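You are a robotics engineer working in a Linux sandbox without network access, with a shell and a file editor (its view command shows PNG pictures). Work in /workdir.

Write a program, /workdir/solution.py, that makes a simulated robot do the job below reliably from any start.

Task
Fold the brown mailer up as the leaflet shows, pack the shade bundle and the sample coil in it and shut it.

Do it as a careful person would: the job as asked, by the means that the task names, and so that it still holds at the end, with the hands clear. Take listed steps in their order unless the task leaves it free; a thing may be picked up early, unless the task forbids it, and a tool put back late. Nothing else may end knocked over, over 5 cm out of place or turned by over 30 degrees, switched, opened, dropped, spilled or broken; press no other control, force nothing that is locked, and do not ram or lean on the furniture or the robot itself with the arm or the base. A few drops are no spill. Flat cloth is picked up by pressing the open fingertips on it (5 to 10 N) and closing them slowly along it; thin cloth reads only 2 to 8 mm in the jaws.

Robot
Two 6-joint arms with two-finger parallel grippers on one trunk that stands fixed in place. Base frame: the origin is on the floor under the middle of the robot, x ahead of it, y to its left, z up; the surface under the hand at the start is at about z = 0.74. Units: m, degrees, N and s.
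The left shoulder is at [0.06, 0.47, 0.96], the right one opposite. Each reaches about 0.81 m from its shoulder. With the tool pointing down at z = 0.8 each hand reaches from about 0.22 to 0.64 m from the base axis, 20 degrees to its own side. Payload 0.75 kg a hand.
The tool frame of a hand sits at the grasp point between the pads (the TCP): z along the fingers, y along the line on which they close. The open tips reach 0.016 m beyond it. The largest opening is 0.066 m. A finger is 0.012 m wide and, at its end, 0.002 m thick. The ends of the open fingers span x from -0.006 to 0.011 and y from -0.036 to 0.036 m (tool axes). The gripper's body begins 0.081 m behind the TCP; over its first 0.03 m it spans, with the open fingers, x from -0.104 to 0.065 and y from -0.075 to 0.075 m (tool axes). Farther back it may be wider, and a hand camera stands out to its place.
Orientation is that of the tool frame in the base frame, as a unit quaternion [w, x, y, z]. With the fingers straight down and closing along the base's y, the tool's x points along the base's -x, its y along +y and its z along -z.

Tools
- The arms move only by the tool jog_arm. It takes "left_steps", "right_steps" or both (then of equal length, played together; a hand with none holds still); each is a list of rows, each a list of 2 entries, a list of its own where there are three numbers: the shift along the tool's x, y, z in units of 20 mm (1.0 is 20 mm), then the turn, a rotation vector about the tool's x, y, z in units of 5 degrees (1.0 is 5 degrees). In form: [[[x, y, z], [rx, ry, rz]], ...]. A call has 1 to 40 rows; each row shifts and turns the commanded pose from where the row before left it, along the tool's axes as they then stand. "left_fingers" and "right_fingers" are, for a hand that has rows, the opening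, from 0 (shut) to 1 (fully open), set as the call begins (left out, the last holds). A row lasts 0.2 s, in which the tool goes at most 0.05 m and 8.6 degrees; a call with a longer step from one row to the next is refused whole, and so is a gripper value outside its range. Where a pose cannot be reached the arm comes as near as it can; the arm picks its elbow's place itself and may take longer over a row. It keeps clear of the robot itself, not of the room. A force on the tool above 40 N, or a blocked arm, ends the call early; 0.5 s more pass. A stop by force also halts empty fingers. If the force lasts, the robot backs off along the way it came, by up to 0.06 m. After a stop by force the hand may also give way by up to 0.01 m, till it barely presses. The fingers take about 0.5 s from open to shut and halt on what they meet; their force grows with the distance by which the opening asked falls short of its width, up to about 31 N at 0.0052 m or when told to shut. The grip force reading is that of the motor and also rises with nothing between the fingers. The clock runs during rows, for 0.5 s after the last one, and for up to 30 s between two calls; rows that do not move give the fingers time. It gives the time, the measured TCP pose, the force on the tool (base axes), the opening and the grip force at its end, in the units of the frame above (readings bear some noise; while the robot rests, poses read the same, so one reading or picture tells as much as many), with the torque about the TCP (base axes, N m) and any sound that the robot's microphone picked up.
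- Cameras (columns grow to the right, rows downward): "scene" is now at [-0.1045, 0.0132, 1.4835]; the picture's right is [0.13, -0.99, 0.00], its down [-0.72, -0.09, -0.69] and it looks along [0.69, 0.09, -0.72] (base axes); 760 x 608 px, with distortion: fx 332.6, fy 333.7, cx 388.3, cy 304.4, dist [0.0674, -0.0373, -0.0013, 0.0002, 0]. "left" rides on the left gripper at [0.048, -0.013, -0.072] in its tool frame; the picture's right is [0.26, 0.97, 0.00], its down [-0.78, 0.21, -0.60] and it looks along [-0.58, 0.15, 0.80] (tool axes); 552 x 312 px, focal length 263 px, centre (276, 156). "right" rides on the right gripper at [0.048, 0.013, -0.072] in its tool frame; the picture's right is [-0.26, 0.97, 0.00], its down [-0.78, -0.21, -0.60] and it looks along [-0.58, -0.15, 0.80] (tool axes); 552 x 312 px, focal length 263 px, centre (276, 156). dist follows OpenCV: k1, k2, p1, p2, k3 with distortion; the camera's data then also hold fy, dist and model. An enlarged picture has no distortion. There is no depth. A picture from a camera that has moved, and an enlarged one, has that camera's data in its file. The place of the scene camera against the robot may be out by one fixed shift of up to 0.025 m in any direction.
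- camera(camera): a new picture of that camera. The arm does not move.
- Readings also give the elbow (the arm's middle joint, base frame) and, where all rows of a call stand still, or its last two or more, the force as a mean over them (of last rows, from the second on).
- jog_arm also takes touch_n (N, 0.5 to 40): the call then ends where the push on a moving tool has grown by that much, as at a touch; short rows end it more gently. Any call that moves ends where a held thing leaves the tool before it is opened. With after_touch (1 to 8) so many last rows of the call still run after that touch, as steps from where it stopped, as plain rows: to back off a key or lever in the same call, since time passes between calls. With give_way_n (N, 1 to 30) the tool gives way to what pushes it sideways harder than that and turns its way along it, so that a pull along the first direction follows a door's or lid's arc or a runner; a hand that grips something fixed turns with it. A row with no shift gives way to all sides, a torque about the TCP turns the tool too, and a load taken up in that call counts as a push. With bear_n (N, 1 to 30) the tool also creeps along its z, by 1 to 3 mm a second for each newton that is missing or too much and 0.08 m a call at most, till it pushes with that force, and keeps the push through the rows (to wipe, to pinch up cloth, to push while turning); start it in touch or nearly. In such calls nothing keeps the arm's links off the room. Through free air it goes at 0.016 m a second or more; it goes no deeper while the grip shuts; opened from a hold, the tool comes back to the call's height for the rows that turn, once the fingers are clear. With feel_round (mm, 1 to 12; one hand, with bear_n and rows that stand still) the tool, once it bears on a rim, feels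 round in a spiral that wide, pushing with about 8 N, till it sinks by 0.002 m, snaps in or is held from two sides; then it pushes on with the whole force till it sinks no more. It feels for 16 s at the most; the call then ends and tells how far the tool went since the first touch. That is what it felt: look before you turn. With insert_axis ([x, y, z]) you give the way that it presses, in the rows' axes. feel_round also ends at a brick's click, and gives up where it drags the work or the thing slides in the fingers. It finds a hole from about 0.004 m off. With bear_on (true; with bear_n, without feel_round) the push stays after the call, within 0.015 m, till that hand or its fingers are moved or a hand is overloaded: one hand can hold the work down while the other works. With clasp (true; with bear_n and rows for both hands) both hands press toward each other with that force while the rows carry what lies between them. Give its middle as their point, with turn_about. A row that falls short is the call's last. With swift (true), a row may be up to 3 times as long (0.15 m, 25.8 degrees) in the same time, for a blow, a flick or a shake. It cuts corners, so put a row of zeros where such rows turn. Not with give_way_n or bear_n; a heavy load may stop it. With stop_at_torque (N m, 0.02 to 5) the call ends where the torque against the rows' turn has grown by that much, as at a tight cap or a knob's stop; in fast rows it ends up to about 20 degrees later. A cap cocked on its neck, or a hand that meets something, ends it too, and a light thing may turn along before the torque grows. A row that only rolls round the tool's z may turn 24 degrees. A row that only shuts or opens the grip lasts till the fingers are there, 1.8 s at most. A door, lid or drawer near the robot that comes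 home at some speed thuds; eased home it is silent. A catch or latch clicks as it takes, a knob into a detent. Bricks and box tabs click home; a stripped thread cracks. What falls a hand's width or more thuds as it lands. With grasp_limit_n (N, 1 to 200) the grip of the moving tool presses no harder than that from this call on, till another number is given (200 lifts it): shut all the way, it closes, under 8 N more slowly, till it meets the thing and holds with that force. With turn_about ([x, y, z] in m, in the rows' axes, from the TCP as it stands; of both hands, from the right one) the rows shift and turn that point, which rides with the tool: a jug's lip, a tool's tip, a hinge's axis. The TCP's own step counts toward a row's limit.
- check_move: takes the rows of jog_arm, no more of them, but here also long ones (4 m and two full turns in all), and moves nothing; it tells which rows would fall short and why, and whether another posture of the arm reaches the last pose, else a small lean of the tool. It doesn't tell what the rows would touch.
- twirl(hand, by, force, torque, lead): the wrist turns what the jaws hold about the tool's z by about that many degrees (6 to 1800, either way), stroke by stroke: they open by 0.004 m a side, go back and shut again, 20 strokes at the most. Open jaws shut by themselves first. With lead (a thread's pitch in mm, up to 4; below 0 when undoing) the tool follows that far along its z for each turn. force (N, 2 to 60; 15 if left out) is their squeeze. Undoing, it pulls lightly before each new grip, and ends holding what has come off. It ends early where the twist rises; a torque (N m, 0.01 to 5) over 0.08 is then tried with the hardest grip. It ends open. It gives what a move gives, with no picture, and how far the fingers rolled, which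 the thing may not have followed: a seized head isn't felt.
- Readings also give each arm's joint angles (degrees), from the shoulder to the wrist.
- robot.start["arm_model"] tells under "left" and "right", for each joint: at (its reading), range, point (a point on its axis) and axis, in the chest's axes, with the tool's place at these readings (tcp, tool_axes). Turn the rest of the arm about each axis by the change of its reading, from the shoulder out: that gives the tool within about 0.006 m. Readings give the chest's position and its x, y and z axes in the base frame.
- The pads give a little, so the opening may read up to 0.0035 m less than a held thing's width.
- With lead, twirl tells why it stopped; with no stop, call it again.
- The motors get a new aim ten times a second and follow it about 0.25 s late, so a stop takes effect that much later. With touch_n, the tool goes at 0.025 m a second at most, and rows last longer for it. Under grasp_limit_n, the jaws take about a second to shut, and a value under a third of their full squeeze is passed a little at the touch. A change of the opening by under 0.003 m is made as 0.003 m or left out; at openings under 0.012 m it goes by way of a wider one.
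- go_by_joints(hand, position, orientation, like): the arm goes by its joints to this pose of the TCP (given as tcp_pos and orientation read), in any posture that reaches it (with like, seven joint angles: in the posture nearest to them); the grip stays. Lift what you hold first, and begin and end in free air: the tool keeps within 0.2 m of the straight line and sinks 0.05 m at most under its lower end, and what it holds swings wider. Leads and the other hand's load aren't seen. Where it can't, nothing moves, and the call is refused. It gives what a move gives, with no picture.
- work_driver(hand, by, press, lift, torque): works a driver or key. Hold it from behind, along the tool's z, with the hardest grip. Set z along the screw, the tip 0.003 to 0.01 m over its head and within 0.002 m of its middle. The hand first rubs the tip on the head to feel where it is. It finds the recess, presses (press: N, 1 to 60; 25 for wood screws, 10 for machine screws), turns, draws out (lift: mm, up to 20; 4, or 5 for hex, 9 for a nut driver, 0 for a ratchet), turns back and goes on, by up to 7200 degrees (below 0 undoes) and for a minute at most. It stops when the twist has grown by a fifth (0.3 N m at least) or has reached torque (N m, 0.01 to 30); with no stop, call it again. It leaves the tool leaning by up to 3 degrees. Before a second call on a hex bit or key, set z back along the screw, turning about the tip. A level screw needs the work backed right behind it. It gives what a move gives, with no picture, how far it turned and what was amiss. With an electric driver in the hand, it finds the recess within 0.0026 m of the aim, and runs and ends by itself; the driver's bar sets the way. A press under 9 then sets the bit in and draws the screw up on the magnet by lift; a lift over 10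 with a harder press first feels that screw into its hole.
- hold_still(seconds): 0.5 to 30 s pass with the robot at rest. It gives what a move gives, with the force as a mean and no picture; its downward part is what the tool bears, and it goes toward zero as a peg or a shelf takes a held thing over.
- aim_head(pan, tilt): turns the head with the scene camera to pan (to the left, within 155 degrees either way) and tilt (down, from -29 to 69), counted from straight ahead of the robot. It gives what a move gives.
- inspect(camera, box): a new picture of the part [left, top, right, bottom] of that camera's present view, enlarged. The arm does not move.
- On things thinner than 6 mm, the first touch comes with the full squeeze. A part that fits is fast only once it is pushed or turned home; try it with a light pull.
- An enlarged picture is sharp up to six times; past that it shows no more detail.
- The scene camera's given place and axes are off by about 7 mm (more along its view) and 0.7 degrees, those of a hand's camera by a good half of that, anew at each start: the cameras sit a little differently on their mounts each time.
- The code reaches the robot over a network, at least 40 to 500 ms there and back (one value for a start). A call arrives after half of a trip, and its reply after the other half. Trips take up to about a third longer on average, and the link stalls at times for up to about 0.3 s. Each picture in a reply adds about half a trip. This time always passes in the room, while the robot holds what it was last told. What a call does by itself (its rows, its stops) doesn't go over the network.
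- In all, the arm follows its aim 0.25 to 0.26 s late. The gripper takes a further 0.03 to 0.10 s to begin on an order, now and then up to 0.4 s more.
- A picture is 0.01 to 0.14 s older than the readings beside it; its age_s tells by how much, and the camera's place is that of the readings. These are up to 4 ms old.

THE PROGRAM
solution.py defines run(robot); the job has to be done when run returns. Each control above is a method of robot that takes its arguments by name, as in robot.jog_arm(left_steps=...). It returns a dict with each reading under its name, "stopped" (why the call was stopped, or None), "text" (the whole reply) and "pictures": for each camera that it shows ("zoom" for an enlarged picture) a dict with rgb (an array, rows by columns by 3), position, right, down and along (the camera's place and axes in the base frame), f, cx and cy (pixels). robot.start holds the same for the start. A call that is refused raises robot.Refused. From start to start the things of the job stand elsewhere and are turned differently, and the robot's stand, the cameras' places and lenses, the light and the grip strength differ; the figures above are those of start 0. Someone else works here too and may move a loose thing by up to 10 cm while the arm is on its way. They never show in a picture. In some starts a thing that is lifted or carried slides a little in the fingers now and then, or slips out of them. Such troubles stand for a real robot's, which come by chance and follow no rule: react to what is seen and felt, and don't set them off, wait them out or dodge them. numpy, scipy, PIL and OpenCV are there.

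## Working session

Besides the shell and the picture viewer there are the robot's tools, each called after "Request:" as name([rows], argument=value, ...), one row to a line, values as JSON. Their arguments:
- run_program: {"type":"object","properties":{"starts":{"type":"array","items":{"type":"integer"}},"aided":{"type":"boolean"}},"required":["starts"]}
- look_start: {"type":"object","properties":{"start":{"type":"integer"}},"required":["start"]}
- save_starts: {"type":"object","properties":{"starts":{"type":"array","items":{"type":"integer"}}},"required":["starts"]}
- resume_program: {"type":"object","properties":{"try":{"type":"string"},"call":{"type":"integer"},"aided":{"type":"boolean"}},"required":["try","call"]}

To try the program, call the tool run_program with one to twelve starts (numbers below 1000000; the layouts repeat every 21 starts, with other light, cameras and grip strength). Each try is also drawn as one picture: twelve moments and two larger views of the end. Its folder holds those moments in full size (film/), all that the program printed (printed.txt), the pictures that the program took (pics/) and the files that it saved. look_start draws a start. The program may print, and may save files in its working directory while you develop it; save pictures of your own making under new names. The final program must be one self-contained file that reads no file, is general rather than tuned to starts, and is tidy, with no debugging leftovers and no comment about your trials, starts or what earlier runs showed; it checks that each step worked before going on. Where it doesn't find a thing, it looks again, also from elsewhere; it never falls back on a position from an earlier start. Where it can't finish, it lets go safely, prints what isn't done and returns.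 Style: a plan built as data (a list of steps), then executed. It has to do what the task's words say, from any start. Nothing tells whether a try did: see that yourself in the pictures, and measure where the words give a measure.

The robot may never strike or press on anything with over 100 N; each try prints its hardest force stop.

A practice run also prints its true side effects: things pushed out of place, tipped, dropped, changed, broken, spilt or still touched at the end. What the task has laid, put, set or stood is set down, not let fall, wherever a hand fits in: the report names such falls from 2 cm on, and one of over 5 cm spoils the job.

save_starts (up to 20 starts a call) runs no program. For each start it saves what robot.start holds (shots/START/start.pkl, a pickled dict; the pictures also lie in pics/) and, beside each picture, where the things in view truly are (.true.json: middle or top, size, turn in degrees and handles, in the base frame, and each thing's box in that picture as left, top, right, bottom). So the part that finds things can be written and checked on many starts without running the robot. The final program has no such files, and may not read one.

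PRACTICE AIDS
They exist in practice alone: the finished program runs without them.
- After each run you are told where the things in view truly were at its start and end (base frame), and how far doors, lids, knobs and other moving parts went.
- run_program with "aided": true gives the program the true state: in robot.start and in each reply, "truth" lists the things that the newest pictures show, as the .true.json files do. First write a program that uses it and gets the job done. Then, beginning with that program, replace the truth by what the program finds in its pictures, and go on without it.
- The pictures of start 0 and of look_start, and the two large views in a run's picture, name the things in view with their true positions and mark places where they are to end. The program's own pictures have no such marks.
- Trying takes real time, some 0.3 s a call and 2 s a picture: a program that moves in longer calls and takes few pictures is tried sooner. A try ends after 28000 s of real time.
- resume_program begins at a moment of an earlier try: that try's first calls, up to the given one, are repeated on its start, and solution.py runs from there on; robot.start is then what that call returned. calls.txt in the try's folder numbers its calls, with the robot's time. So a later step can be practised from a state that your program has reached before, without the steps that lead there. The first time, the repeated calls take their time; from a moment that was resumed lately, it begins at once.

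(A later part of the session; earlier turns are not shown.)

```bash
cd /workdir; cat src/f_steps.py
```

```text
# ---------------------------------------------------------------- steps

# Fingertip place, lean, tilt and camera side of the left hand for its pictures of the blank; the right hand mirrors them.
VIEWPOINTS = [((.36, .05, .88), (0, 1), 0, (-1, 0, 0)), ((.36, .02, .81), (0, 1), 10, (0, -1, 0)),
              ((.37, .04, .81), (0, 1), 10, (1, 0, 0)), ((.33, .04, .81), (0, 1), 10, (0, 1, 0)),
              ((.37, .04, .80), (0, 1), 42, (0, -1, 0)), ((.33, .12, .81), (1, 1), 30, (-1, 0, 0))]


def begin(job):
    job.park()
    for arm in (job.left, job.right):
        job.rig.anchor(arm)
    job.rig.call('aim_head', pan=0, tilt=55)
    job.scene = job.rig.call('camera', camera='scene')['pictures']['scene']
    job.find_blank()


def calibrate(job):
    shots = []
    for arm in (job.left, job.right):
        mirror = np.array([1, arm.sign, 1])
        for place, lean, tilt, face in VIEWPOINTS:
            job.rig.swing({arm: (place * mirror, tool(lean * mirror[:2], tilt, face * mirror))}, {arm: 1})
            job.rig.grip({arm: 1})
            shots.append(job.shoot(arm))
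        job.park(arm)
    job.shots = shots
    job.mailer, job.mounts, misses = fit_hands(shots, job.mailer, job.doubt)
    print('cal', len(misses), np.percentile(misses, [50, 90]), [np.degrees(job.mounts[s][0]) for s in SIDES])
    for arm in (job.left, job.right):
        arm.planned = arm.planned + job.mounts[arm.side][0] - arm.bias
        arm.bias = job.mounts[arm.side][0]


def between(a, b, share, pivot=(0, 45), lead=2):
    """The mailer a share of the way from place a to place b, turning about a point of its own."""
    yaw = a['yaw'] + share * wrap(b['yaw'] - a['yaw'])
    place = a.at(*pivot) + min(1, lead * share) * (b.at(*pivot) - a.at(*pivot)) - turn(UP * np.radians(yaw)) @ [*pivot, 0] / 1e3
    return a.changed({'x': place[0], 'y': place[1], 'yaw': yaw})


def crosswise(mailer):
    """The nearer of the two places where the blank lies with its lid toward one arm and its front toward the other."""
    side = 1 if abs(wrap(mailer['yaw'])) <= 90 else -1
    return Mailer(WORK_X, -.045 * side, 90 - 90 * side)


def slide_blank(job):
    """Presses both shut hands on the flat blank and slides it as far toward the goal as they reach."""
    spots = np.array([(x, y, 0) for x in range(-195, 196, 15) for y in range(-85, 240, 15)
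                      if abs(y) < 30 or abs(x) < 62 or abs(x) < 76 and y < 190], float)
    path = [between(job.mailer, crosswise(job.mailer), share) for share in np.linspace(0, 1, 13)]
    places = np.array([m.at(0, 0) + spots @ m.axes.T / 1e3 for m in path])
    fine = [(places[..., 0] > .27) & (np.linalg.norm(places[..., :2] - [.06, .47 * s], axis=2) < .57)
            & (places[..., 1] * s > -.05) for s in (1, -1)]
    apart = places[:, :, None] - places[:, None]
    pairs = fine[0][:, :, None] & fine[1][:, None] & (apart[..., 1] > .12) & (np.linalg.norm(apart, axis=3) > .16)
    reach = np.cumprod(pairs, 0).sum(0)
    if reach.max() < 2:
        raise Trouble('the blank is out of reach')
    offcentre = np.linalg.norm(spots - [0, 45, 0], axis=1) ** 2
    stance = np.minimum(np.linalg.norm(apart[0], axis=2), .24) - (offcentre[:, None] + offcentre) / 1e6
    best = np.unravel_index(np.argmax(reach + 20 * stance * (reach > 1)), reach.shape)
    ways, above = {}, {}
    for arm, spot in zip((job.left, job.right), best):
        R, track = tool((0, arm.sign), 15, (0, -arm.sign, 0)), places[:reach[best], spot] + UP * .004
        drag = [(p, R, 2.5 * unit(p - before + 1e-6) - 5 * UP) for before, p in zip(track, track[1:])]
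        arm.point, above[arm] = TIP, (track[0] + UP * .06, R)
        ways[arm] = [(track[0] + UP * .01, R), (track[0], R, -5 * UP), *drag, (track[-1] + UP * .005, R), (track[-1] + UP * .08, R)]
    job.rig.swing(above, {job.left: 0, job.right: 0})
    job.rig.move(ways, step=.012)
    job.mailer = path[reach[best] - 1]


def press(job, arm, spot, R, force, aside=0):
    """Sets shut fingertips on a spot of the mailer, coming down aside of it, and leaves them pressing there."""
    arm.point = TIP
    job.rig.swing({arm: (spot + aside + UP * .1, R)}, {arm: 0})
    job.rig.move({arm: [(spot + aside + UP * .01, R), (spot + UP * .006, R), (spot, R), (spot, R, force)]}, step=.015)


def withdraw(job, *arms):
    """Takes the force off and draws the hands back along their fingers, then upward."""
    ways = {}
    for arm in arms:
        p, R = arm.aim
        ways[arm] = [(p, R), (p - R[:, 2] * .03, R), (p - R[:, 2] * .05 + UP * max(.02, TABLE + .09 - p[2]), R)]
    job.rig.move(ways)


def pry(job, arm, crease, length, face, top=40):
    """Presses a finger pad against a flat panel's edge and lifts it by friction until its crease takes a set."""
    R, out = tool(crease.out, 5, face), crease.out
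    arm.finger(R, out, .055)
    job.rig.swing({arm: (crease.at(0, length + 12, 40), R)}, {arm: .055 / .066})
    job.rig.move({arm: [(crease.at(0, length + 10, 10), R), (crease.at(0, length + 8), R), (crease.at(0, length + 8), R, -6 * UP),
                        (crease.at(0, length), R, -5 * UP - 6 * out), (crease.at(0, length), R, -7 * UP - 12 * out)]}, .008, pause=2)
    lift = [(crease.at(t, length), crease.turned(np.clip(t - 4, 0, top - 10)) @ R, crease.way(t, -11, 4)) for t in range(5, top + 1, 5)]
    job.rig.move({arm: lift}, .004)
    held = np.linalg.norm(arm.tip - crease.point) > (length - 5) / 1e3
    job.rig.move({arm: [(arm.aim[0], arm.aim[1]), (crease.at(top, length + 25), R)]})
    return held


def bend(job, arm, crease, R, arc, seconds):
    """Pushes a wall through an arc of (angle, force), harder if it falls short, and holds it so that the crease sets."""
    job.rig.move({arm: [(crease.at(t, 47, -3), R, crease.way(t, 0, force)) for t, force in arc]}, .01, pause=2)
    top, force = arc[-1]
    while crease.angle(arm.tip) < top - 7 and force < 27:
        force += 3
        job.rig.move({arm: [(crease.at(top, 47, -3), R, crease.way(top, 0, force))]}, pause=2)
    job.rig.call('hold_still', seconds=seconds)
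    job.rig.move({arm: [(crease.at(t, 47, -3), R) for t in (125, 100, 66)]})


def raise_front(job):
    m = job.mailer
    holder, worker = job.toward(m.way(0, 1))
    near = -25 * holder.sign
    press(job, holder, m.at(near, 25, 3), tool(m.way(0, 1), 42, m.way(0, -1)), m.way(0, -5, -22))
    print(pry(job, worker, Crease(m.at(near, -51.5), m.way(0, -1)), 57.2, m.way(near, 0)))
    crease = Crease(m.at(near, -51.5, 1.4), m.way(0, -1))
    R = tool(crease.out, 35, m.way(near, 0))
    worker.point = TIP
    job.rig.move({worker: [(crease.at(0, 75, 25), R), (crease.at(0, 70, 1.5), R), (crease.at(2, 52), R)]}, .012, grip={worker: 0})
    bend(job, worker, crease, R, ((30, 2), (60, 4), (90, 6), (115, 8), (142, 12)), 20)
    job.rig.move({worker: [(crease.at(66, 110), R)]})
    withdraw(job, holder)
    job.expect({'front': 84})


def lift_back(job):
    m = job.mailer
    worker, holder = job.toward(m.way(0, 1))
    crease, face = Crease(m.at(0, 51.5, 1.4), m.way(0, 1)), m.way(-worker.sign, 0)
    press(job, holder, m.at(0, -17, 3), tool(-crease.out, 22, crease.out), m.way(0, 5, -22), m.way(0, .025))
    print(pry(job, worker, Crease(m.at(0, 210), crease.out), 53.5, face))

    def pinch(angle, slope, radius):
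        return crease.at(angle, radius) + crease.way(slope, .0415, 0), tool(crease.out, 90 - slope, face)
    R = tool(crease.out, 42, face)
    worker.finger(R, crease.out, .024)
    job.rig.move({worker: [(m.at(0, 278, 25), R), (m.at(0, 272, 2), R)]}, grip={worker: .024 / .066})
    job.rig.move({worker: [(m.at(0, 252, 3), R), (m.at(0, 248, 20), R), pinch(8, 48, 158.5)]}, .01)
    worker.point = TIP
    job.rig.move({worker: [pinch(8, 48, 158.5)]}, .005, grip={worker: 0}, pause=3)
    job.rig.move({worker: [pinch(a, np.interp(a, (45, 105), (50, 82)), np.interp(a, (0, 30), (158.5, 152))) for a in range(15, 106, 10)]
                  + [pinch(a, np.interp(a, (50, 105), (58, 82)), 153) for a in (85, 68, 50)]}, .015)
    job.rig.move({worker: [pinch(50, 58, 153), (m.at(0, 205, 190), worker.aim[1])]}, grip={worker: .5})
    withdraw(job, holder)
    job.expect({'front': 70, 'back': 42})


def raise_back(job):
    m = job.mailer
    worker, holder = job.toward(m.way(0, 1))
    crease = Crease(m.at(0, 51.5, 1.4), m.way(0, 1))
    press(job, holder, m.at(0, -17, 3), tool(-crease.out, 22, crease.out), m.way(0, 5, -22), m.way(0, .025))
    R = tool(crease.out, 44, -crease.out)
    job.rig.swing({worker: (m.at(0, 250, 170), R)}, {worker: 0})
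    job.rig.move({worker: [(m.at(0, 240, 12), R), (m.at(0, 135, 12), R)]})
    bend(job, worker, crease, R, ((65, 4), (90, 7), (112, 11), (130, 16), (141, 19), (152, 24)), 30)
    job.rig.move({worker: [(m.at(0, 135, 15), R), (m.at(0, 245, 15), R), (m.at(0, 255, 150), R)]})
    withdraw(job, holder)
    job.expect({'back': 89, 'lid': -38, 'left back ear': -36, 'right back ear': -36})


def pinch_front(job, arm, x, lean):
    """Takes the front wall between the fingers from above, x mm from its middle, and holds it upright."""
    m = job.mailer
    side = m.way(-arm.sign, 0)
    R, arm.point = tool(side, lean, -side), TIP
    spot = m.at(x, -51.5 - 36 * cos(m['front']), 2 + 36 * sin(m['front']))
    job.rig.swing({arm: (spot - R[:, 2] * .035 + UP * .06, R)}, {arm: .7})
    job.rig.move({arm: [(spot - R[:, 2] * .035, R), (spot, R)]}, .015)
    job.rig.grip({arm: 0})
    job.rig.move({arm: [(m.at(x, -51.5, 38), R)]})


def let_go(job, arm):
    job.rig.move({arm: [arm.aim]}, grip={arm: .5}, pause=2)
    withdraw(job, arm)


def carry_box(job, arm, goal):
    m, (p, R) = job.mailer, arm.aim
    path = [between(m, goal, share, (0, 0), 1) for share in np.linspace(0, 1, 7)]
    way = [(k.at(*(p - m.at(0, 0)) @ m.axes * 1e3) + UP * .004, k.axes @ m.axes.T @ R) for k in path]
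    job.rig.move({arm: way + [(way[-1][0] - UP * .004, way[-1][1])]}, .015)
    job.mailer = path[-1].changed({'front': max(m['front'], 84)})


def face_robot(job):
    arm = job.toward(job.mailer.way(0, -1))[0]
    pinch_front(job, arm, 28 * arm.sign, 0)
    carry_box(job, arm, Mailer(BOX_X, 0, -90))
    let_go(job, arm)


def hands_off(job):
    if job.holder:
        arm, job.holder = job.holder, None
        let_go(job, arm)
        job.park(arm)
        job.look()


def hold_box(job, arm):
    """Has the arm hold the mailer down by its front wall, if it does not do so yet."""
    if job.holder is not arm:
        hands_off(job)
        pinch_front(job, arm, -42 * arm.sign, 33)
        bear_down(job, arm)
        job.holder = arm
        job.expect({'front': 89})
        job.look()


def bear_down(job, arm):
    p, R = arm.aim
    job.rig.move({arm: [(p, R, -14 * UP), (p + job.mailer.way(0, -.002), R, job.mailer.way(0, -2, -14))]})


def fold_ear(job, arm, wall):
    hold_box(job, job.other(arm))
    m, s = job.mailer, -arm.sign
    y, start = -1 if wall == 'front' else 1, m[f'{arm.side} {wall} ear']
    crease, side = Crease(m.at(90 * s, 51.5 * y, 1.4), m.way(0, y)), m.way(s, 0)
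    slope, way = 86 if wall == 'front' else 89, []
    for t in [start - 35, *np.linspace(start, 152, 7)]:
        height, radius, tilt = np.interp(t, (-40, 0, 60), (28, 22, 15)), 37 if t >= start else 43, np.interp(t, (-40, 30), (50, 44))
        lean = side * cos(t / 10) - m.way(0, max(y, -.5)) * sin(t / 10)
        way.append((crease.at(slope, height, radius * sin(t)) + side * radius * cos(t) / 1e3, tool(lean, tilt, m.way(0, np.clip(t / 200, 0, .6) if y > 0 else 0) - lean),
                    np.clip(t / 60, 0, 2.5) * (crease.way(slope, 0, cos(t)) - side * sin(t))))
    arm.point = TIP
    p, R, _ = way[0]
    job.rig.swing({arm: (p + side * .06 + UP * .06, R)}, {arm: 0})
    job.rig.move({arm: [(p + side * .05, R), way[0]]})
    job.rig.move({arm: way[1:]}, .01, pause=15)
    job.rig.move({arm: [w[:2] for w in way[-2:-5:-1]] + [(way[-4][0] + side * .06 + UP * .02, way[-4][1])]})
    job.expect({f'{arm.side} {wall} ear': 90})


def right_back(job, arm):
    """Nudges the back wall upright from behind."""
    hold_box(job, job.other(arm))
    m, s = job.mailer, -arm.sign
    R, arm.point = tool(m.way(s, 0), 50, m.way(-s, 0)), TIP
    job.rig.swing({arm: (m.at(200 * s, 70, 70), R)}, {arm: 0})
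    job.rig.move({arm: [(m.at(160 * s, 78, 28), R), (m.at(76 * s, 72, 26), R), (m.at(76 * s, 58, 26), R),
                        (m.at(76 * s, 53, 26), R, m.way(0, -5))]}, .015, pause=3)
    job.rig.move({arm: [(m.at(76 * s, 70, 26), R), (m.at(160 * s, 76, 28), R), (m.at(190 * s, 50, 70), R)]})
    job.expect({'back': 87})


def lift_side(job, arm):
    """Tips the mailer up by its front wall so that the other hand's fingertips get under the flat side wall."""
    m, s, holder = job.mailer, -arm.sign, job.other(arm)
    R, arm.point, grasp = tool(m.way(s, 0), 42, m.way(0, -1)), TIP, holder.aim
    job.rig.swing({arm: (m.at(235 * s, 0, 70), R)}, {arm: 0})
    job.rig.move({arm: [(m.at(235 * s, 0, 3), R)], holder: [(grasp[0] + UP * .03, grasp[1])]})
    job.rig.move({arm: [(m.at(210 * s, 0, 3), R)]})
    job.rig.move({arm: [(m.at(205 * s, 0, 12), R)], holder: [grasp]})
    bear_down(job, holder)


def roll_side(job, arm):
    """Raises the side wall, rolls it over the ears with one finger on either side, and pinches it shut."""
    hold_box(job, job.other(arm))
    lift_side(job, arm)
    m, s = job.mailer, -arm.sign
    crease, face = Crease(m.at(93.3 * s, -3, 1.4), m.way(s, 0)), m.way(0, -1)

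    def spot(outer, rolled, along):
        return crease.at(outer, 59) + crease.way(outer + rolled / 2, .0068, 0) + crease.way(outer + rolled, along, -3) / 1e3

    def hand(lean):
        return turn(np.cross(UP, face) * np.radians(10 - max(lean, 0) / 4.2)) @ tool(crease.out, lean, face)
    job.rig.move({arm: [(spot(outer, rolled, 57) - crease.way(73, .015, 0), hand(42), crease.way(outer + rolled, 0, 1.5))
                        for outer, rolled in ((20, 20), (35, 28), (45, 32))]}, .012)
    for outer, rolled, gap, lean in ((60, 38, 16, 42), (72, 44, 36, 42), (84, 52, 56, 40), (90, 66, 64, 35), (90, 84, 64, 28),
                                     (90, 103, 58, 18), (90, 122, 48, 8), (90, 140, 39, 0)):
        arm.finger(hand(lean), -crease.out, gap / 1e3)
        job.rig.move({arm: [(spot(outer, rolled, 40), hand(lean), crease.way(outer + rolled, 0, 2.5))]}, .012, grip={arm: gap / 66})
    for gap, z in ((35, 19), (31, 8), (20, 8), (9, 9)):
        arm.finger(hand(-4), crease.out, gap / 1e3)
        job.rig.move({arm: [(m.at(95.5 * s, -3, z), hand(-4))]}, .012, grip={arm: gap / 66 if gap > 10 else 0}, pause=2)
    print('gap', arm.gap)
    job.rig.grip({arm: .17})
    let_go(job, arm)
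    job.expect({f'{arm.side} {panel}': angle for panel, angle in
                (('outer', 90), ('top', 79), ('inner', 101), ('front ear', 90), ('back ear', 90))})


def seat_side(job, arm):
    """Presses the top of the rolled side wall until its tab is home in the slot."""
    m, s = job.mailer, -arm.sign
    R, arm.point = tool(m.way(s, 0), 3, m.way(-s, 0)), TIP
    job.rig.swing({arm: (m.at(87 * s, 0, 110), R)}, {arm: 0})
    job.rig.move({arm: [(m.at(87 * s, 0, 68), R), (m.at(87 * s, 0, 62), R), (m.at(87 * s, 0, 62), R, -26 * UP)]}, pause=4)
    withdraw(job, arm)
    job.expect({arm.side + ' top': 90, arm.side + ' inner': 90})


def grasp_axes(arm, spot, faces):
    """The most upright tool axes with which the arm reaches a spot, the camera side toward one of faces."""
    for tilt in range(0, 31, 3):
        options = []
        for face in faces:
            R = tool(arm.chain.points[0] - spot, tilt, face)
            q = arm.chain.posture(spot - R @ TIP - UP * .02, R)
            if q is not None:
                options.append((abs(q[5]), R))
        if options:
            return min(options, key=lambda option: option[0])[1]
    raise Trouble(f'the {arm.side} arm cannot reach its place')


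def pick_up(job, name, place):
    """Grasps the bundle or the coil, after a close look at it, and lifts it just off the table."""
    arm = job.toward(place)[0]
    for _ in range(4):
        spot, way = np.array([*place[:2], TABLE + .007]), np.array([cos(place[2]), sin(place[2]), 0])
        R, arm.point = grasp_axes(arm, spot, (way, -way) if name == 'bundle' else ((0, -arm.sign, 0), (-1, 0, 0))), TIP
        job.rig.swing({arm: (spot + UP * .1 + R[:, 0] * .03, R)}, {arm: 1})
        seen = job.find_near(arm, name)
        if seen is None:
            raise Trouble(f'the {name} is not where it was seen')
        moved, place = np.linalg.norm(np.subtract(seen, place)[:2]), seen
        if moved < .025:
            break
    spot = np.array([*place[:2], TABLE + .007])
    if name == 'bundle':
        R = turn(UP * np.radians(wrap(place[2] - np.degrees(np.arctan2(way[1], way[0])), 180))) @ R
    job.rig.move({arm: [(spot + UP * .03, R), (spot, R)]}, .015)
    job.rig.grip({arm: 0}, 14)
    print('gap', arm.gap)
    job.rig.move({arm: [(spot + UP * .012, R)]})
    return arm


def set_down(job, arm, spot, R):
    job.rig.move({arm: [(spot + UP * .008, R)]})
    job.rig.move({arm: [(spot, R, -2 * UP)]}, .005)
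    job.rig.grip({arm: (arm.gap + .006) / .066})


def room_at(mailer, places):
    """How far each place is from where the blank and the hands will sweep."""
    rims = np.vstack([faces(between(mailer, crosswise(mailer), share), UP * 2)[1][::3, :2] for share in np.linspace(0, 1, 13)])
    offset = np.abs(places - [WORK_X, 0])
    return np.min([np.linalg.norm(places[:, None] - rims, axis=2).min(1) - .01, np.linalg.norm(offset, axis=1) - .26,
                   np.max(offset - [.09, .39], 1)], 0)


def make_room(job, name):
    place, radius = job.find(name), {'bundle': .06, 'coil': .03}[name]
    places = np.array([place[:2]] + [(x, y * np.sign(place[1])) for x in np.arange(.48, .57, .01) for y in np.arange(.28, .41, .01)])
    room = room_at(job.mailer, places) - radius
    if room[0] < 0:
        best = places[np.argmax(np.minimum(room, .02) - .02 * np.linalg.norm(places - places[0], axis=1))]
        arm = pick_up(job, name, place)
        spot, R = np.array([*best, TABLE + .007]), arm.aim[1]
        set_down(job, arm, spot, R)
        job.rig.move({arm: [(spot + UP * .06, R)]})
    job.done.add('room for ' + name)


def pack(job, name):
    hands_off(job)
    m, floor = job.mailer, {'bundle': 2.8, 'coil': 19.8}[name]
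    arm = pick_up(job, name, job.find(name))
    R = tool(m.way(0, -1), 4, m.way(arm.sign, 0))
    job.rig.swing({arm: (m.at(-260 * arm.sign, -20, 22), R)})
    job.rig.move({arm: [(m.at(-190 * arm.sign, -15, 24), R), (m.at(-180 * arm.sign, -15, 82), R), (m.at(0, -5, 82), R), (m.at(0, 1, 75), R)]})
    set_down(job, arm, m.at(0, 1, floor + 7), R)
    job.rig.move({arm: [(m.at(0, 0, 75), R), (m.at(0, -25, 130), R), (m.at(-200 * arm.sign, -40, 150), R)]})
    job.done.add('packed ' + name)


def fold_tuck(job, arm):
    """Takes the tuck flap by its side edge and rolls it over."""
    hold_box(job, job.other(arm))
    s = -arm.sign

    def hold(lid, tuck, x=50):
        m = job.mailer.changed({'lid': lid, 'tuck': tuck})
        return m.on('tuck', x * s, 238), pointing(m.along('tuck', -s, -.1), m.along('tuck', 0, 1))
    lid, tuck, arm.point = job.mailer['lid'], job.mailer['tuck'], TIP
    job.rig.swing({arm: hold(lid, tuck, 150)}, {arm: .7})
    job.rig.move({arm: [hold(lid, tuck)]})
    job.rig.grip({arm: 0})
    job.rig.move({arm: [hold(lid + t / 20, t) for t in range(15, 121, 15)]}, pause=25)
    job.rig.move({arm: [hold(lid + t / 20, t) for t in (90, 62)]})
    job.rig.move({arm: [arm.aim, hold(lid + 3, 62, 150)]}, grip={arm: .3}, pause=1)
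    job.expect({'tuck': 62})


def fold_wing(job, arm):
    """Takes a wing by its corner and rolls it over."""
    hold_box(job, job.other(arm))
    s, wing, arm.point = -arm.sign, arm.side + ' wing', TIP

    def hold(angle, depth=0):
        m = job.mailer.changed({wing: angle})
        R = pointing(m.along(wing, -s, -.5), m.along(wing, 0, -1))
        return m.on(wing, 112 * s, 162) + R[:, 2] * depth, R
    start = job.mailer[wing]
    job.rig.swing({arm: hold(start, -.06)}, {arm: .7})
    job.rig.move({arm: [hold(start)]})
    job.rig.grip({arm: 0})
    job.rig.move({arm: [hold(t) for t in np.linspace(start, 122, 9)]}, pause=10)
    job.rig.move({arm: [hold(t) for t in (105, 85, 65)]})
    job.rig.move({arm: [hold(65), hold(65, -.05)]}, grip={arm: .3}, pause=1)
    job.expect({wing: 65})


def crease_wing(job, arm):
    """Squeezes a wing flat against the lid, so that it springs back no farther than upright."""
    hold_box(job, job.other(arm))
    m, s = job.mailer, -arm.sign
    R, arm.point = pointing(m.along('lid', -s, -.45), m.along('lid', 0, -1)), TIP

    def spot(x, z=3):
        return m.on('lid', x * s, 162 + .45 * (x - 45), z)
    job.rig.swing({arm: (spot(150), R)}, {arm: .85})
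    job.rig.move({arm: [(spot(100, 4) - m.along('lid', 0, .015), R), (spot(70, 4), R, m.way(-1.5 * s, 0)), (spot(47), R, m.way(-s, 0))]}, .012)
    job.rig.move({arm: [(spot(47), R)]}, grip={arm: 0}, pause=5)
    print(arm.gap)
    job.rig.call('hold_still', seconds=2.5)
    job.rig.grip({arm: .85})
    job.rig.move({arm: [(spot(70), R), (spot(150), R)]})
    job.expect({arm.side + ' wing': 95})


def shut_lid(job, arm):
    """Draws the lid down with one finger while the other turns the tuck flap in behind the front wall."""
    hands_off(job)
    m, s = job.mailer, -arm.sign
    press(job, job.other(arm), m.at(-91 * s, 10, 62), tool(m.way(-s, 0), 42, m.way(0, -1)), -18 * UP)

    def hand(tilt):
        return turn(m.way(1, 0) * np.radians(tilt)) @ tool(m.way(s, 0), 15, m.way(s, 0))

    def on_lid(lid, depth, back=0):
        return m.changed({'lid': lid}).on('lid', 0, 210 - depth, -1.4 - back)

    def behind(lid, back=0):
        return on_lid(lid, 0) + m.way(0, 1 + back, -17) / 1e3, hand(0)

    def straddle(lid, tuck):
        far, k = on_lid(lid, 36), m.changed({'lid': lid, 'tuck': tuck})
        _, y, z = (far - k.on('tuck', 0, 246, -1.4)) @ m.axes
        R, gap = hand(np.degrees(np.arctan2(z, y))), min(np.hypot(y, z), .066)
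        arm.finger(R, m.way(0, 1), gap)
        job.rig.move({arm: [(far, R, m.way(0, (tuck - 70) / 40, -2.5))]}, .01, grip={arm: gap / .066})
    start = m['lid']
    p, R = behind(start, 14)
    arm.finger(R, m.way(0, 1), .066)
    job.rig.swing({arm: (p - R[:, 2] * .085, R)}, {arm: 1})
    job.rig.move({arm: [(p, R), *[behind(t) for t in np.linspace(start, 0, 5)],
                        *[(on_lid(t, 16), hand(min(0, 5 - t / 4)), m.changed({'lid': t}).along('lid', 0, 0, 2)) for t in (10, 20, 30, 40, 50)],
                        (on_lid(50, 28), hand(-8), -3 * UP)]}, .012)
    for lid, tuck in ((50, 66), (50, 80), (50, 94), (50, 106), (52, 118), (60, 118), (68, 117)):
        straddle(lid, tuck)
    R = hand(0)
    job.rig.move({arm: [(on_lid(72, 36), hand(18), -5 * UP), (on_lid(76, 36), R, -6 * UP)]}, .01)
    arm.finger(R, m.way(0, 1), .06)
    job.rig.move({arm: [(on_lid(78, 30), R, -6 * UP)]}, .01, grip={arm: .06 / .066})
    job.rig.move({arm: [(on_lid(84, 30), R, -8 * UP), (on_lid(90, 30), R, -12 * UP), (on_lid(92, 30), R, -20 * UP)]}, .005, pause=5)
    job.rig.call('hold_still', seconds=10)
    withdraw(job, job.left, job.right)
    job.expect({'lid': 90, 'tuck': 90})
```

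```bash
cd /workdir; cat src/d_see.py; cat dev/mk.py dev/dbg.py dev/dbg2.py; cat log.sh
```

```text
# ---------------------------------------------------------------- seeing


def project(camera, points):
    d = points - camera['position']
    z = np.maximum(d @ camera['along'], .01)
    x, y = d @ camera['right'] / z, d @ camera['down'] / z
    if 'dist' in camera:
        k1, k2, p1, p2, k3 = camera['dist']
        r = np.minimum(x * x + y * y, 2.5)
        s = 1 + r * (k1 + r * (k2 + r * k3))
        x, y = x * s + 2 * p1 * x * y + p2 * (r + 2 * x * x), y * s + p1 * (r + 2 * y * y) + 2 * p2 * x * y
    return np.stack([camera['cx'] + camera['f'] * x, camera['cy'] + camera.get('fy', camera['f']) * y], -1)


def moved(camera, position, R):
    """The camera at another place, turned by R."""
    return {**camera, 'position': position, **{k: R @ camera[k] for k in ('right', 'down', 'along')}}


def sample(image, uv):
    uv = uv.astype(np.float32)
    return cv2.remap(image, uv[..., 0], uv[..., 1], cv2.INTER_LINEAR)


def find_edges(inside, clear, points, normals, reach):
    """Strength and place of the steepest fall of the image inside along each normal, within reach pixels."""
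    k = np.arange(-reach - 3, reach + 4)
    uv = points[:, None] + normals[:, None] * k[None, :, None]
    v, ok = sample(inside, uv), sample(clear, uv) > .99
    fall = (v[:, :-6] + v[:, 1:-5] + v[:, 2:-4] - v[:, 4:-2] - v[:, 5:-1] - v[:, 6:]) / 3 * (ok[:, :-6] & ok[:, 6:])
    rows, best = np.arange(len(points)), np.argmax(fall * (1 - .4 * np.abs(k[3:-3]) / reach), 1)
    middle = np.clip(best, 1, 2 * reach - 1)
    a, b, c = (fall[rows, middle + j] for j in (-1, 0, 1))
    offset = middle - reach + np.clip((c - a) / (2 * (2 * b - a - c) + 1e-6), -1, 1)
    return fall[rows, best], points + normals * offset[:, None]


class Picture:
    """A picture with its camera, how warm its colours are, and where the robot's dark parts do not hide the view."""

    def __init__(self, camera):
        self.camera = camera
        self.rgb = cv2.GaussianBlur(camera['rgb'].astype(np.float32), (0, 0), .8) + 3
        self.warm = np.log(self.rgb[..., 0] / self.rgb[..., 2])
        light = self.rgb.max(2)
        self.light = light / np.percentile(light, 75)
        dark = (self.light < .58) & (self.warm < np.percentile(self.warm[self.light > .7], 10) + .35)
        dark = cv2.morphologyEx(dark.astype(np.uint8), cv2.MORPH_OPEN, np.ones((7, 7)))
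        self.clear = 1 - cv2.dilate(dark, np.ones((5, 5))).astype(np.float32)


def rim_points(spacing):
    """For each panel its corners, points along its rim, and steps of 1 mm outward from those."""
    rims = {}
    for name, (_, _, _, outline) in PANELS.items():
        corners = np.array(outline, float)
        sign = np.sign(np.sum(corners[:, 0] * np.roll(corners[:, 1], -1) - corners[:, 1] * np.roll(corners[:, 0], -1)))
        points, outward = [], []
        for a, b in zip(corners, np.roll(corners, -1, 0)):
            n = int(round(np.linalg.norm(b - a) / spacing))
            points += [a + (b - a) * (k + .5) / n for k in range(n)]
            outward += [sign * unit([b[1] - a[1], a[0] - b[0]])] * n
        rims[name] = [np.pad(np.array(v), ((0, 0), (0, 1))) / 1e3 for v in (corners, points, outward)]
    return rims


RIMS = rim_points(5)


def faces(mailer, eye):
    """Corners of each panel, all rim points, and points 1 mm outside those, on the faces that look toward eye."""
    corners, points, beyond = [], [], []
    for name, (R, t) in mailer.frames().items():
        c, p, n = RIMS[name]
        t = t + R[:, 2] * CARD / 2 * np.sign((eye - t - R @ c[0]) @ R[:, 2])
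        corners.append(c @ R.T + t)
        points.append(p @ R.T + t)
        beyond.append((p + n) @ R.T + t)
    return corners, np.vstack(points), np.vstack(beyond)


def silhouette(corners, camera):
    mask = np.zeros(camera['rgb'].shape[:2], np.uint8)
    for c in corners:
        cv2.fillPoly(mask, [np.round(np.clip(project(camera, c), -3e3, 3e3) * 8).astype(np.int32)], 1, shift=3)
    return mask


def match_outline(mailer, picture, camera, reach):
    """Which rim points of the mailer have an edge from card to table near them, where it is, and its normal."""
    corners, points, beyond = faces(mailer, camera['position'])
    uv = project(camera, points)
    normals = project(camera, beyond) - uv
    normals /= np.linalg.norm(normals, axis=1)[:, None] + 1e-9
    outer = ~sample(silhouette(corners, camera), uv[:, None] + normals[:, None] * np.array([[2.5], [5]])).any(1)
    strength, found = find_edges(picture.warm, picture.clear, uv, normals, reach)
    good = outer & (strength > .2) & ((points - camera['position']) @ camera['along'] > .03)
    return good, found[good], normals[good]


def finger_rim():
    """Points on the outline of the open fingertips in tool axes, steps along it, and its sense."""
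    a, b, k = np.array([8.2, 33.2, 16.6]), np.array([-1.9, 33, 16.4]), np.linspace(.15, .85, 6)[:, None]
    ways = np.array([[-.19, -.47, 1], b - a, [-.36, .1, -1]])
    points = np.vstack([a - (1 - k) * 12 * ways[0], a + k * ways[1], b + k * 12 * ways[2]]) / 1e3
    steps = np.repeat([unit(w) / 1e3 for w in ways], 6, 0)
    return np.vstack([points * [1, -1, 1], points]), np.vstack([steps * [1, -1, 1], steps]), np.repeat([1, -1], 18)[:, None]


def finger_shift(picture, reading):
    """By how much the open fingertips seem shifted in a hand camera's picture, in tool axes."""
    points, steps, sense = finger_rim()
    dark, shift = np.clip((.75 - picture.light) / .4, 0, 1), np.zeros(3)

    def seen(change):
        return project(picture.camera, (points + change) @ reading[1].T + reading[0])
    for reach in (30, 20, 12, 8, 5, 3, 3):
        normals = (seen(shift + steps) - seen(shift))[:, ::-1] * [1, -1] * sense
        normals /= np.linalg.norm(normals, axis=1)[:, None]
        strength, found = find_edges(dark, np.ones_like(dark), seen(shift), normals, reach)
        shift = least_squares(lambda s: np.r_[((seen(s) - found) * normals).sum(1)[strength > .3], s / .01],
                              shift, loss='cauchy', f_scale=reach / 3, x_scale=.001).x
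    return shift


class HandShot:
    """A hand camera's picture with the arm's readings at that time."""

    def __init__(self, arm, camera):
        self.arm, self.picture, self.reading, self.q = arm, Picture(camera), arm.reading, arm.q

    def camera(self, bias, shift, tilt):
        """The camera's true place, given the joints' offsets and the shift and tilt of its mount."""
        (p0, R0), (p, R) = self.reading, self.arm.corrected(self.reading, self.q, bias)
        camera, change = self.picture.camera, R @ turn(tilt) @ R0.T
        return moved(camera, p + R @ TIP + change @ (camera['position'] - p0 - R0 @ (TIP + shift)), change)


def fit_hands(shots, blank, doubt):
    """Finds the flat blank's place and each arm's joint offsets and camera mount from the hands' pictures of it."""
    shift = {side: np.median([finger_shift(s.picture, s.reading) for s in shots if s.arm.side == side], 0) for side in SIDES}
    spread = np.r_[doubt, doubt, 150 * doubt, np.tile(np.radians([1, 1, 1.5, 2, 2, 3.5, .4, .4, .4]), 2)]

    def unpack(x):
        own = dict(zip(SIDES, (x * spread)[3:].reshape(2, 9)))
        place = {k: blank[k] + d for k, d in zip(('x', 'y', 'yaw'), x * spread)}
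        return blank.changed(place), {side: (own[side][:6], shift[side], own[side][6:]) for side in SIDES}

    def misses(x):
        mailer, hands = unpack(x)
        points = faces(mailer, UP * 2)[1]
        return np.concatenate([((project(s.camera(*hands[s.arm.side]), points[good]) - found) * normals).sum(1)
                               for s, (good, found, normals) in zip(shots, matches)])
    x = np.zeros(len(spread))
    for reach in (60, 45, 30, 20, 12, 8, 5, 4):
        mailer, hands = unpack(x)
        matches = [match_outline(mailer, s.picture, s.camera(*hands[s.arm.side]), reach) for s in shots]
        x = robust_fit(misses, x, reach / 4, reach)
    return *unpack(x), np.abs(misses(x))


def robust_fit(misses, x, scale, prior, rounds=2):
    """Gauss-Newton steps on misses(x) that heed misses far over scale little; prior draws x toward zero."""
    for _ in range(rounds):
        r = misses(x)
        J = np.column_stack([(misses(x + d) - r) / 1e-3 for d in np.eye(len(x)) * 1e-3])
        for _ in range(4):
            weight = 1 / (1 + (r / scale) ** 2)
            step = -np.linalg.solve(J.T * weight @ J + prior ** 2 * np.eye(len(x)), J.T * weight @ r + prior ** 2 * x)
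            x, r = x + step, r + J @ step
    return x


"""mk.py [RUN:CALL] step step ... -> solution.py (dev build)"""
import sys,glob,base64,os
a=sys.argv[1:]; state=''
if ':' in a[0] and a[0][0].isdigit():
    r,n=a.pop(0).split(':'); d=glob.glob('/workdir/runs/%03d_*'%int(r.split('_')[0]) if '_' not in r else '/workdir/runs/'+r)[0]; state=base64.b64encode(open('%s/state_%s.pkl'%(d,n),'rb').read()).decode(); print('resume',d[9:],n)
s=''.join(open(f).read() for f in sorted(glob.glob('/workdir/src/[a-g]_*.py')))+open('/workdir/dev/dbg2.py').read()
if os.path.exists('/workdir/dev/x.py'): s+=open('/workdir/dev/x.py').read()
open('/workdir/solution.py','w').write(s+'\nSTEPS=%r\nSTATE=%r\n'%(a,state))
_LOG=open('log.txt','w')
def print(*a):
    _LOG.write(' '.join(str(x) for x in a)+'\n'); _LOG.flush()
SHORT={'front wall':'F','back wall':'B','lid':'Lid','tuck flap':'T'}
for _s in('left','right'):
    for _n,_k in(('front ear','fe'),('back ear','be'),('outer wall','o'),('wall top','t'),('inner wall','i'),('lid wing','w')): SHORT[_s+' '+_n]=_s[0].upper()+_k
def truth(r): return {t['name']:t for t in r.get('truth',[])}
def angles(r):
    T=truth(r); m=T.get('brown mailer')
    s='' if m is None else 'M%s %s t%s '%(m['centre'],m['yaw'],m['tilt'])
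    return s+' '.join('%s=%.0f'%(k,T['brown mailer '+n]['now']) for n,k in SHORT.items() if 'brown mailer '+n in T and abs(T['brown mailer '+n]['now'])>.5)
def mframe(r):
    m=truth(r)['brown mailer']; return np.array([*m['centre'][:2],.74]),turn([0,0,np.radians(m['yaw'])])
def say(g,tag,h):
    a=g.arm[h]; print('[%d]'%g.n,tag,h[0],'tip',(a.tip*1e3).round(1),'err',((a.tip-a.aim[0])*1e3).round(1),'F',a.F,angles(g.last))
def lean(d,tilt,y):
    """Tool leaning toward the level direction d by tilt degrees."""
    t=np.radians(tilt); return frame(-unit(d)*np.sin(t)-np.array([0,0,np.cos(t)]),y)

def zoom(g,p,w=130):
    c=g.scene; d=np.asarray(p)-c['position']; z=d@c['along']; u=c['cx']+c['f']*(d@c['right'])/z; v=c['cy']+c['f']*(d@c['down'])/z
    return g.call('inspect',camera='scene',box=[int(u-w/2),int(v-w*.4),int(u+w/2),int(v+w*.4)])
def now(g,n): return truth(g.last).get('brown mailer '+n,{}).get('now',-99)
def hold(g,h,p,R,f):
    z=g.touch(h,p,R); p=np.array(p); p[2]=min(z,p[2]); g.move(**{h:[(p,R,f)]}); say(g,'hold',h); return p
def lift(g,h,hinge,d,r,R,name,top=25,pre=7,tan=2):
    a=g.arm[h]; Z=UP
    e=hinge+d*r; e[2]=.74
    g.move(**{h:[(e+d*.008+Z*.02,R)]})
    z0=g.touch(h,e+d*.007,R); e[2]=z0+.0006; say(g,'z0 %.4f'%z0,h)
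    for x,f in ((7,0),(4,0),(2,0),(0,0),(0,pre/2),(0,pre)):
        g.move(**{h:[(e+d*x/1e3,R,-d*f)]}); a.trim[2]+=.7*(a.aim[0]-a.tip)[2]
    say(g,'in',h)
    for t in np.radians(np.linspace(0,top,7)[1:]):
        u=d*np.cos(t)+Z*np.sin(t); n=-d*np.sin(t)+Z*np.cos(t)
        g.move(step=.004,**{h:[(e-d*r+r*u,R,-u*pre+n*tan)]}); say(g,'up %.0f'%np.degrees(t),h)
        if t>.1 and now(g,name)<1.5: return False
    return True
def arc(hinge,d,r,t0,t1,R,back=.0015,tan=0):
    Z=UP
    return [(hinge+r*(d*np.cos(t)+Z*np.sin(t))+back*(d*np.sin(t)-Z*np.cos(t)),R,tan*(-d*np.sin(t)+Z*np.cos(t))) for t in np.radians(np.linspace(t0,t1,int(abs(t1-t0)/6)+2))]
import pickle,base64,traceback,copy
np.set_printoptions(precision=1,suppress=True,linewidth=200)
_LOG=globals().get('LOGFILE') or open('log.txt','w')
def print(*a):
    _LOG.write(' '.join(str(x) for x in a)+'\n'); _LOG.flush()
NAMES={'front':'front wall','back':'back wall','lid':'lid','tuck':'tuck flap'}; SHORT={'front':'F','back':'B','lid':'Lid','tuck':'T'}
for _s in SIDES:
    for _a,_b,_k in(('front ear','front ear','fe'),('back ear','back ear','be'),('outer','outer wall','o'),('top','wall top','t'),('inner','inner wall','i'),('wing','lid wing','w')):
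        NAMES[_s+' '+_a]=_s+' '+_b; SHORT[_s+' '+_a]=_s[0].upper()+_k
def true_mailer(r,m):
    T={t['name']:t for t in r.get('truth',[])}; m=m or Mailer(0,0,0); c={}
    for k,n in NAMES.items():
        if 'brown mailer '+n in T: c[k]=T['brown mailer '+n]['now']
    if 'brown mailer' in T:
        b=T['brown mailer']; c.update(x=b['centre'][0],y=b['centre'][1],yaw=b['yaw'],tilt=b['tilt'])
        if 'brown mailer right outer wall' in T and 'brown mailer left outer wall' in T:
            d=np.subtract(T['brown mailer right outer wall']['pivot'],T['brown mailer left outer wall']['pivot']); c['yaw']=np.degrees(np.arctan2(d[1],d[0]))
    return m.changed(c)
def show(m): return 'M(%.0f,%.0f,%.1f%s) '%(m['x']*1e3,m['y']*1e3,m['yaw'],' t%.0f'%m['tilt'] if m.state.get('tilt') else '')+' '.join('%s=%.0f'%(k,m[n]) for n,k in SHORT.items() if abs(m[n])>.9)
REC=[]
_call=Rig.call
def call(self,name,**k):
    r=_call(self,name,**k); self.n=getattr(self,'n',0)+1; self.last=r
    self.true=true_mailer(r,getattr(self,'true',None)) if 'truth' in r else getattr(self,'true',None)
    for t in r.get('truth',[]):
        if t['name'] in('shade bundle','sample coil'): self.job.__dict__.setdefault('true_things',{})[t['name'].split()[1]]=(*t['centre'][:2],t['yaw'],t['centre'][2],t.get('tilt'))
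    if name=='jog_arm':
        for a in self.arms.values():
            rr=k.get(a.side+'_steps')
            if rr: REC.append((self.n,a.side,a.planned-a.bias,a.q,a.drift,a.chain.weight(a.planned),a.push,sum(np.abs(x).max()<1e-6 for x in rr),len(rr),a.force,a.chain.inverse(*a.command,a.q)))
    snd=[l for l in r['text'].split('\n') if l and not l.startswith(('left_','right_','time_s','chest','head pan','taken','left joints','right joints','stops so far')) and 'times; it has' not in l]
    if snd and name not in('camera','inspect'): print('  [%d]'%self.n,' | '.join(snd)[:200])
    if name=='jog_arm' and getattr(self,'verbose',0):
        m=self.true or self.job.mailer; o=''
        for a in self.arms.values():
            if a.side+'_steps' in k: o+='%s %s e%s F%s '%(a.side[0],((a.tip-m.at(0,0))@m.axes*1e3).round().astype(int),((a.tip-a.aim[0])@m.axes*1e3).round().astype(int),(a.force@m.axes).round().astype(int))
        print('[%d]'%self.n,' '.join(o.split()),show(m))
    return r
Rig.call=call
_move=Rig.move
def move(self,ways,step=.02,grip=None,pause=0):
    if getattr(self,'verbose',0)<2: return _move(self,ways,step,grip,pause)
    for i in range(min(len(w) for w in ways.values())): _move(self,{a:[w[i]] for a,w in ways.items()},step,grip if i==0 else None)
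Rig.move=move
def snap(job,w=150,at=(0,20,30)):
    c=job.scene; u,v=project(c,job.mailer.at(*at)[None])[0]
    return job.rig.call('inspect',camera='scene',box=[int(u-w/2),int(v-w*.4),int(u+w/2),int(v+w*.4)])
LOOKS=[]
def keep(kind,job,cam,**k):
    LOOKS.append(dict(kind=kind,n=job.rig.n,step=getattr(job,'goal',''),camera={**cam,'rgb':cv2.imencode('.png',cam['rgb'])[1]},true=job.rig.true and job.rig.true.state,things=dict(getattr(job,'true_things',{})),guess=job.mailer and job.mailer.state,**k))
class AidedJob(Job):
    doubt=.0005
    def find_blank(self):
        keep('scene',self,self.scene); c=self.zoom(np.array((.38,0,TABLE)),.8); keep('blank',self,c); self.mailer=self.rig.true
    def look(self,*panels):
        c=self.zoom(self.mailer.at(0,40,30),.58); keep('look',self,c,panels=panels)
        self.mailer=self.rig.true; print('[%d] look'%self.rig.n,show(self.mailer))
    def find(self,name):
        self.park(aside=.48); c=self.zoom(np.array((.45,.33 if name=='coil' else -.33,TABLE)),.55); keep('find',self,c,name=name); print('  find',name,self.true_things[name]); return self.true_things[name][:3]
    def find_near(self,arm,name):
        s=self.shoot(arm); keep('near',self,s.camera(*self.mounts[arm.side]),name=name); print('  near',name,self.true_things[name]); return self.true_things[name][:3]
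def save(job,i):
    shots=job.__dict__.pop('shots',None)
    if shots: pickle.dump([(s.arm.side,s.picture.camera,s.reading,s.q) for s in shots],open('shots.pkl','wb'))
    plain=lambda o,skip:{k:v for k,v in vars(o).items() if k not in skip}
    d=dict(job=plain(job,('rig','left','right','mailer','holder')),holder=job.holder and job.holder.side,mailer=job.mailer and job.mailer.state,true=job.rig.true and job.rig.true.state,n=job.rig.n,arms={s:plain(a,('chain',)) for s,a in job.rig.arms.items()},chains={s:vars(a.chain) for s,a in job.rig.arms.items()})
    d['job']={k:({**v,'rgb':None} if k=='scene' else v) for k,v in d['job'].items()}
    pickle.dump(d,open('state_%s.pkl'%i,'wb'))
def load(job,d):
    vars(job).update(d['job']); job.mailer=Mailer(0,0,0,d['mailer']); job.rig.n=d['n']; job.rig.true=d['true'] and Mailer(0,0,0,d['true']); job.holder=job.rig.arms.get(d.get('holder'))
    for s,a in job.rig.arms.items(): vars(a).update(d['arms'][s]); vars(a.chain).update(d['chains'][s])
_carry=carry_out
class Enough(BaseException): pass
def carry_out(job,step):
    if any(s.startswith('until:') and s[6:] in step.goal for s in STEPS): raise Enough
    job.goal=step.goal; print('==',job.rig.n,step.goal); job.rig.verbose=max([0]+[s.count('!') for s in STEPS if s.startswith('v:') and s[2:].strip('!') in step.goal])
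    _carry(job,step); save(job,job.rig.n)
_run=run
def run(robot):
    global Job
    job=AidedJob(robot); job.rig.job=job; job.rig.n=0; job.rig.true=None; Job=lambda r:job
    if STATE: load(job,pickle.loads(base64.b64decode(STATE)))
    try:
        for s in STEPS:
            if s=='plan': _run(robot)
            elif not s.startswith(('until:','v:')):
                job.rig.verbose=s.count('!'); s=s.strip('!'); print('==',s); eval(s if '(' in s else s+'(job)',{**globals(),'job':job}); save(job,job.rig.n); print('   saved',job.rig.n)
    except Enough: print('enough',job.rig.n)
    except Exception: print(traceback.format_exc()[-500:])
    pickle.dump(REC,open('rec.pkl','wb')); pickle.dump(LOOKS,open('looks.pkl','wb'))
    if not hasattr(robot,'fake'): robot.aim_head(pan=150,tilt=0); robot.camera(camera='scene')
#!/bin/sh
# prints the newest log, leaving out angles that did not change from the line before
d=$(/workdir/last.sh); echo $d
python3 - "$d" <<'P'
import sys,re
prev={}
for l in open(sys.argv[1]+'/log.txt'):
    l=l.rstrip()
    if 'M(' in l:
        head,rest=l.split('M(',1); pose,rest=rest.split(')',1)
        cur=dict(re.findall(r'(\w+)=(-?\d+)',rest)); out=[]
        for k in {**prev,**cur}:
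            v=int(cur.get(k,0))
            if k not in prev or abs(v-prev[k])>1 or 'look' in head and v!=prev[k]: out.append('%s=%d'%(k,v)); prev[k]=v
        l=head+'M('+pose+') '+' '.join(out)
    print(l)
P
```

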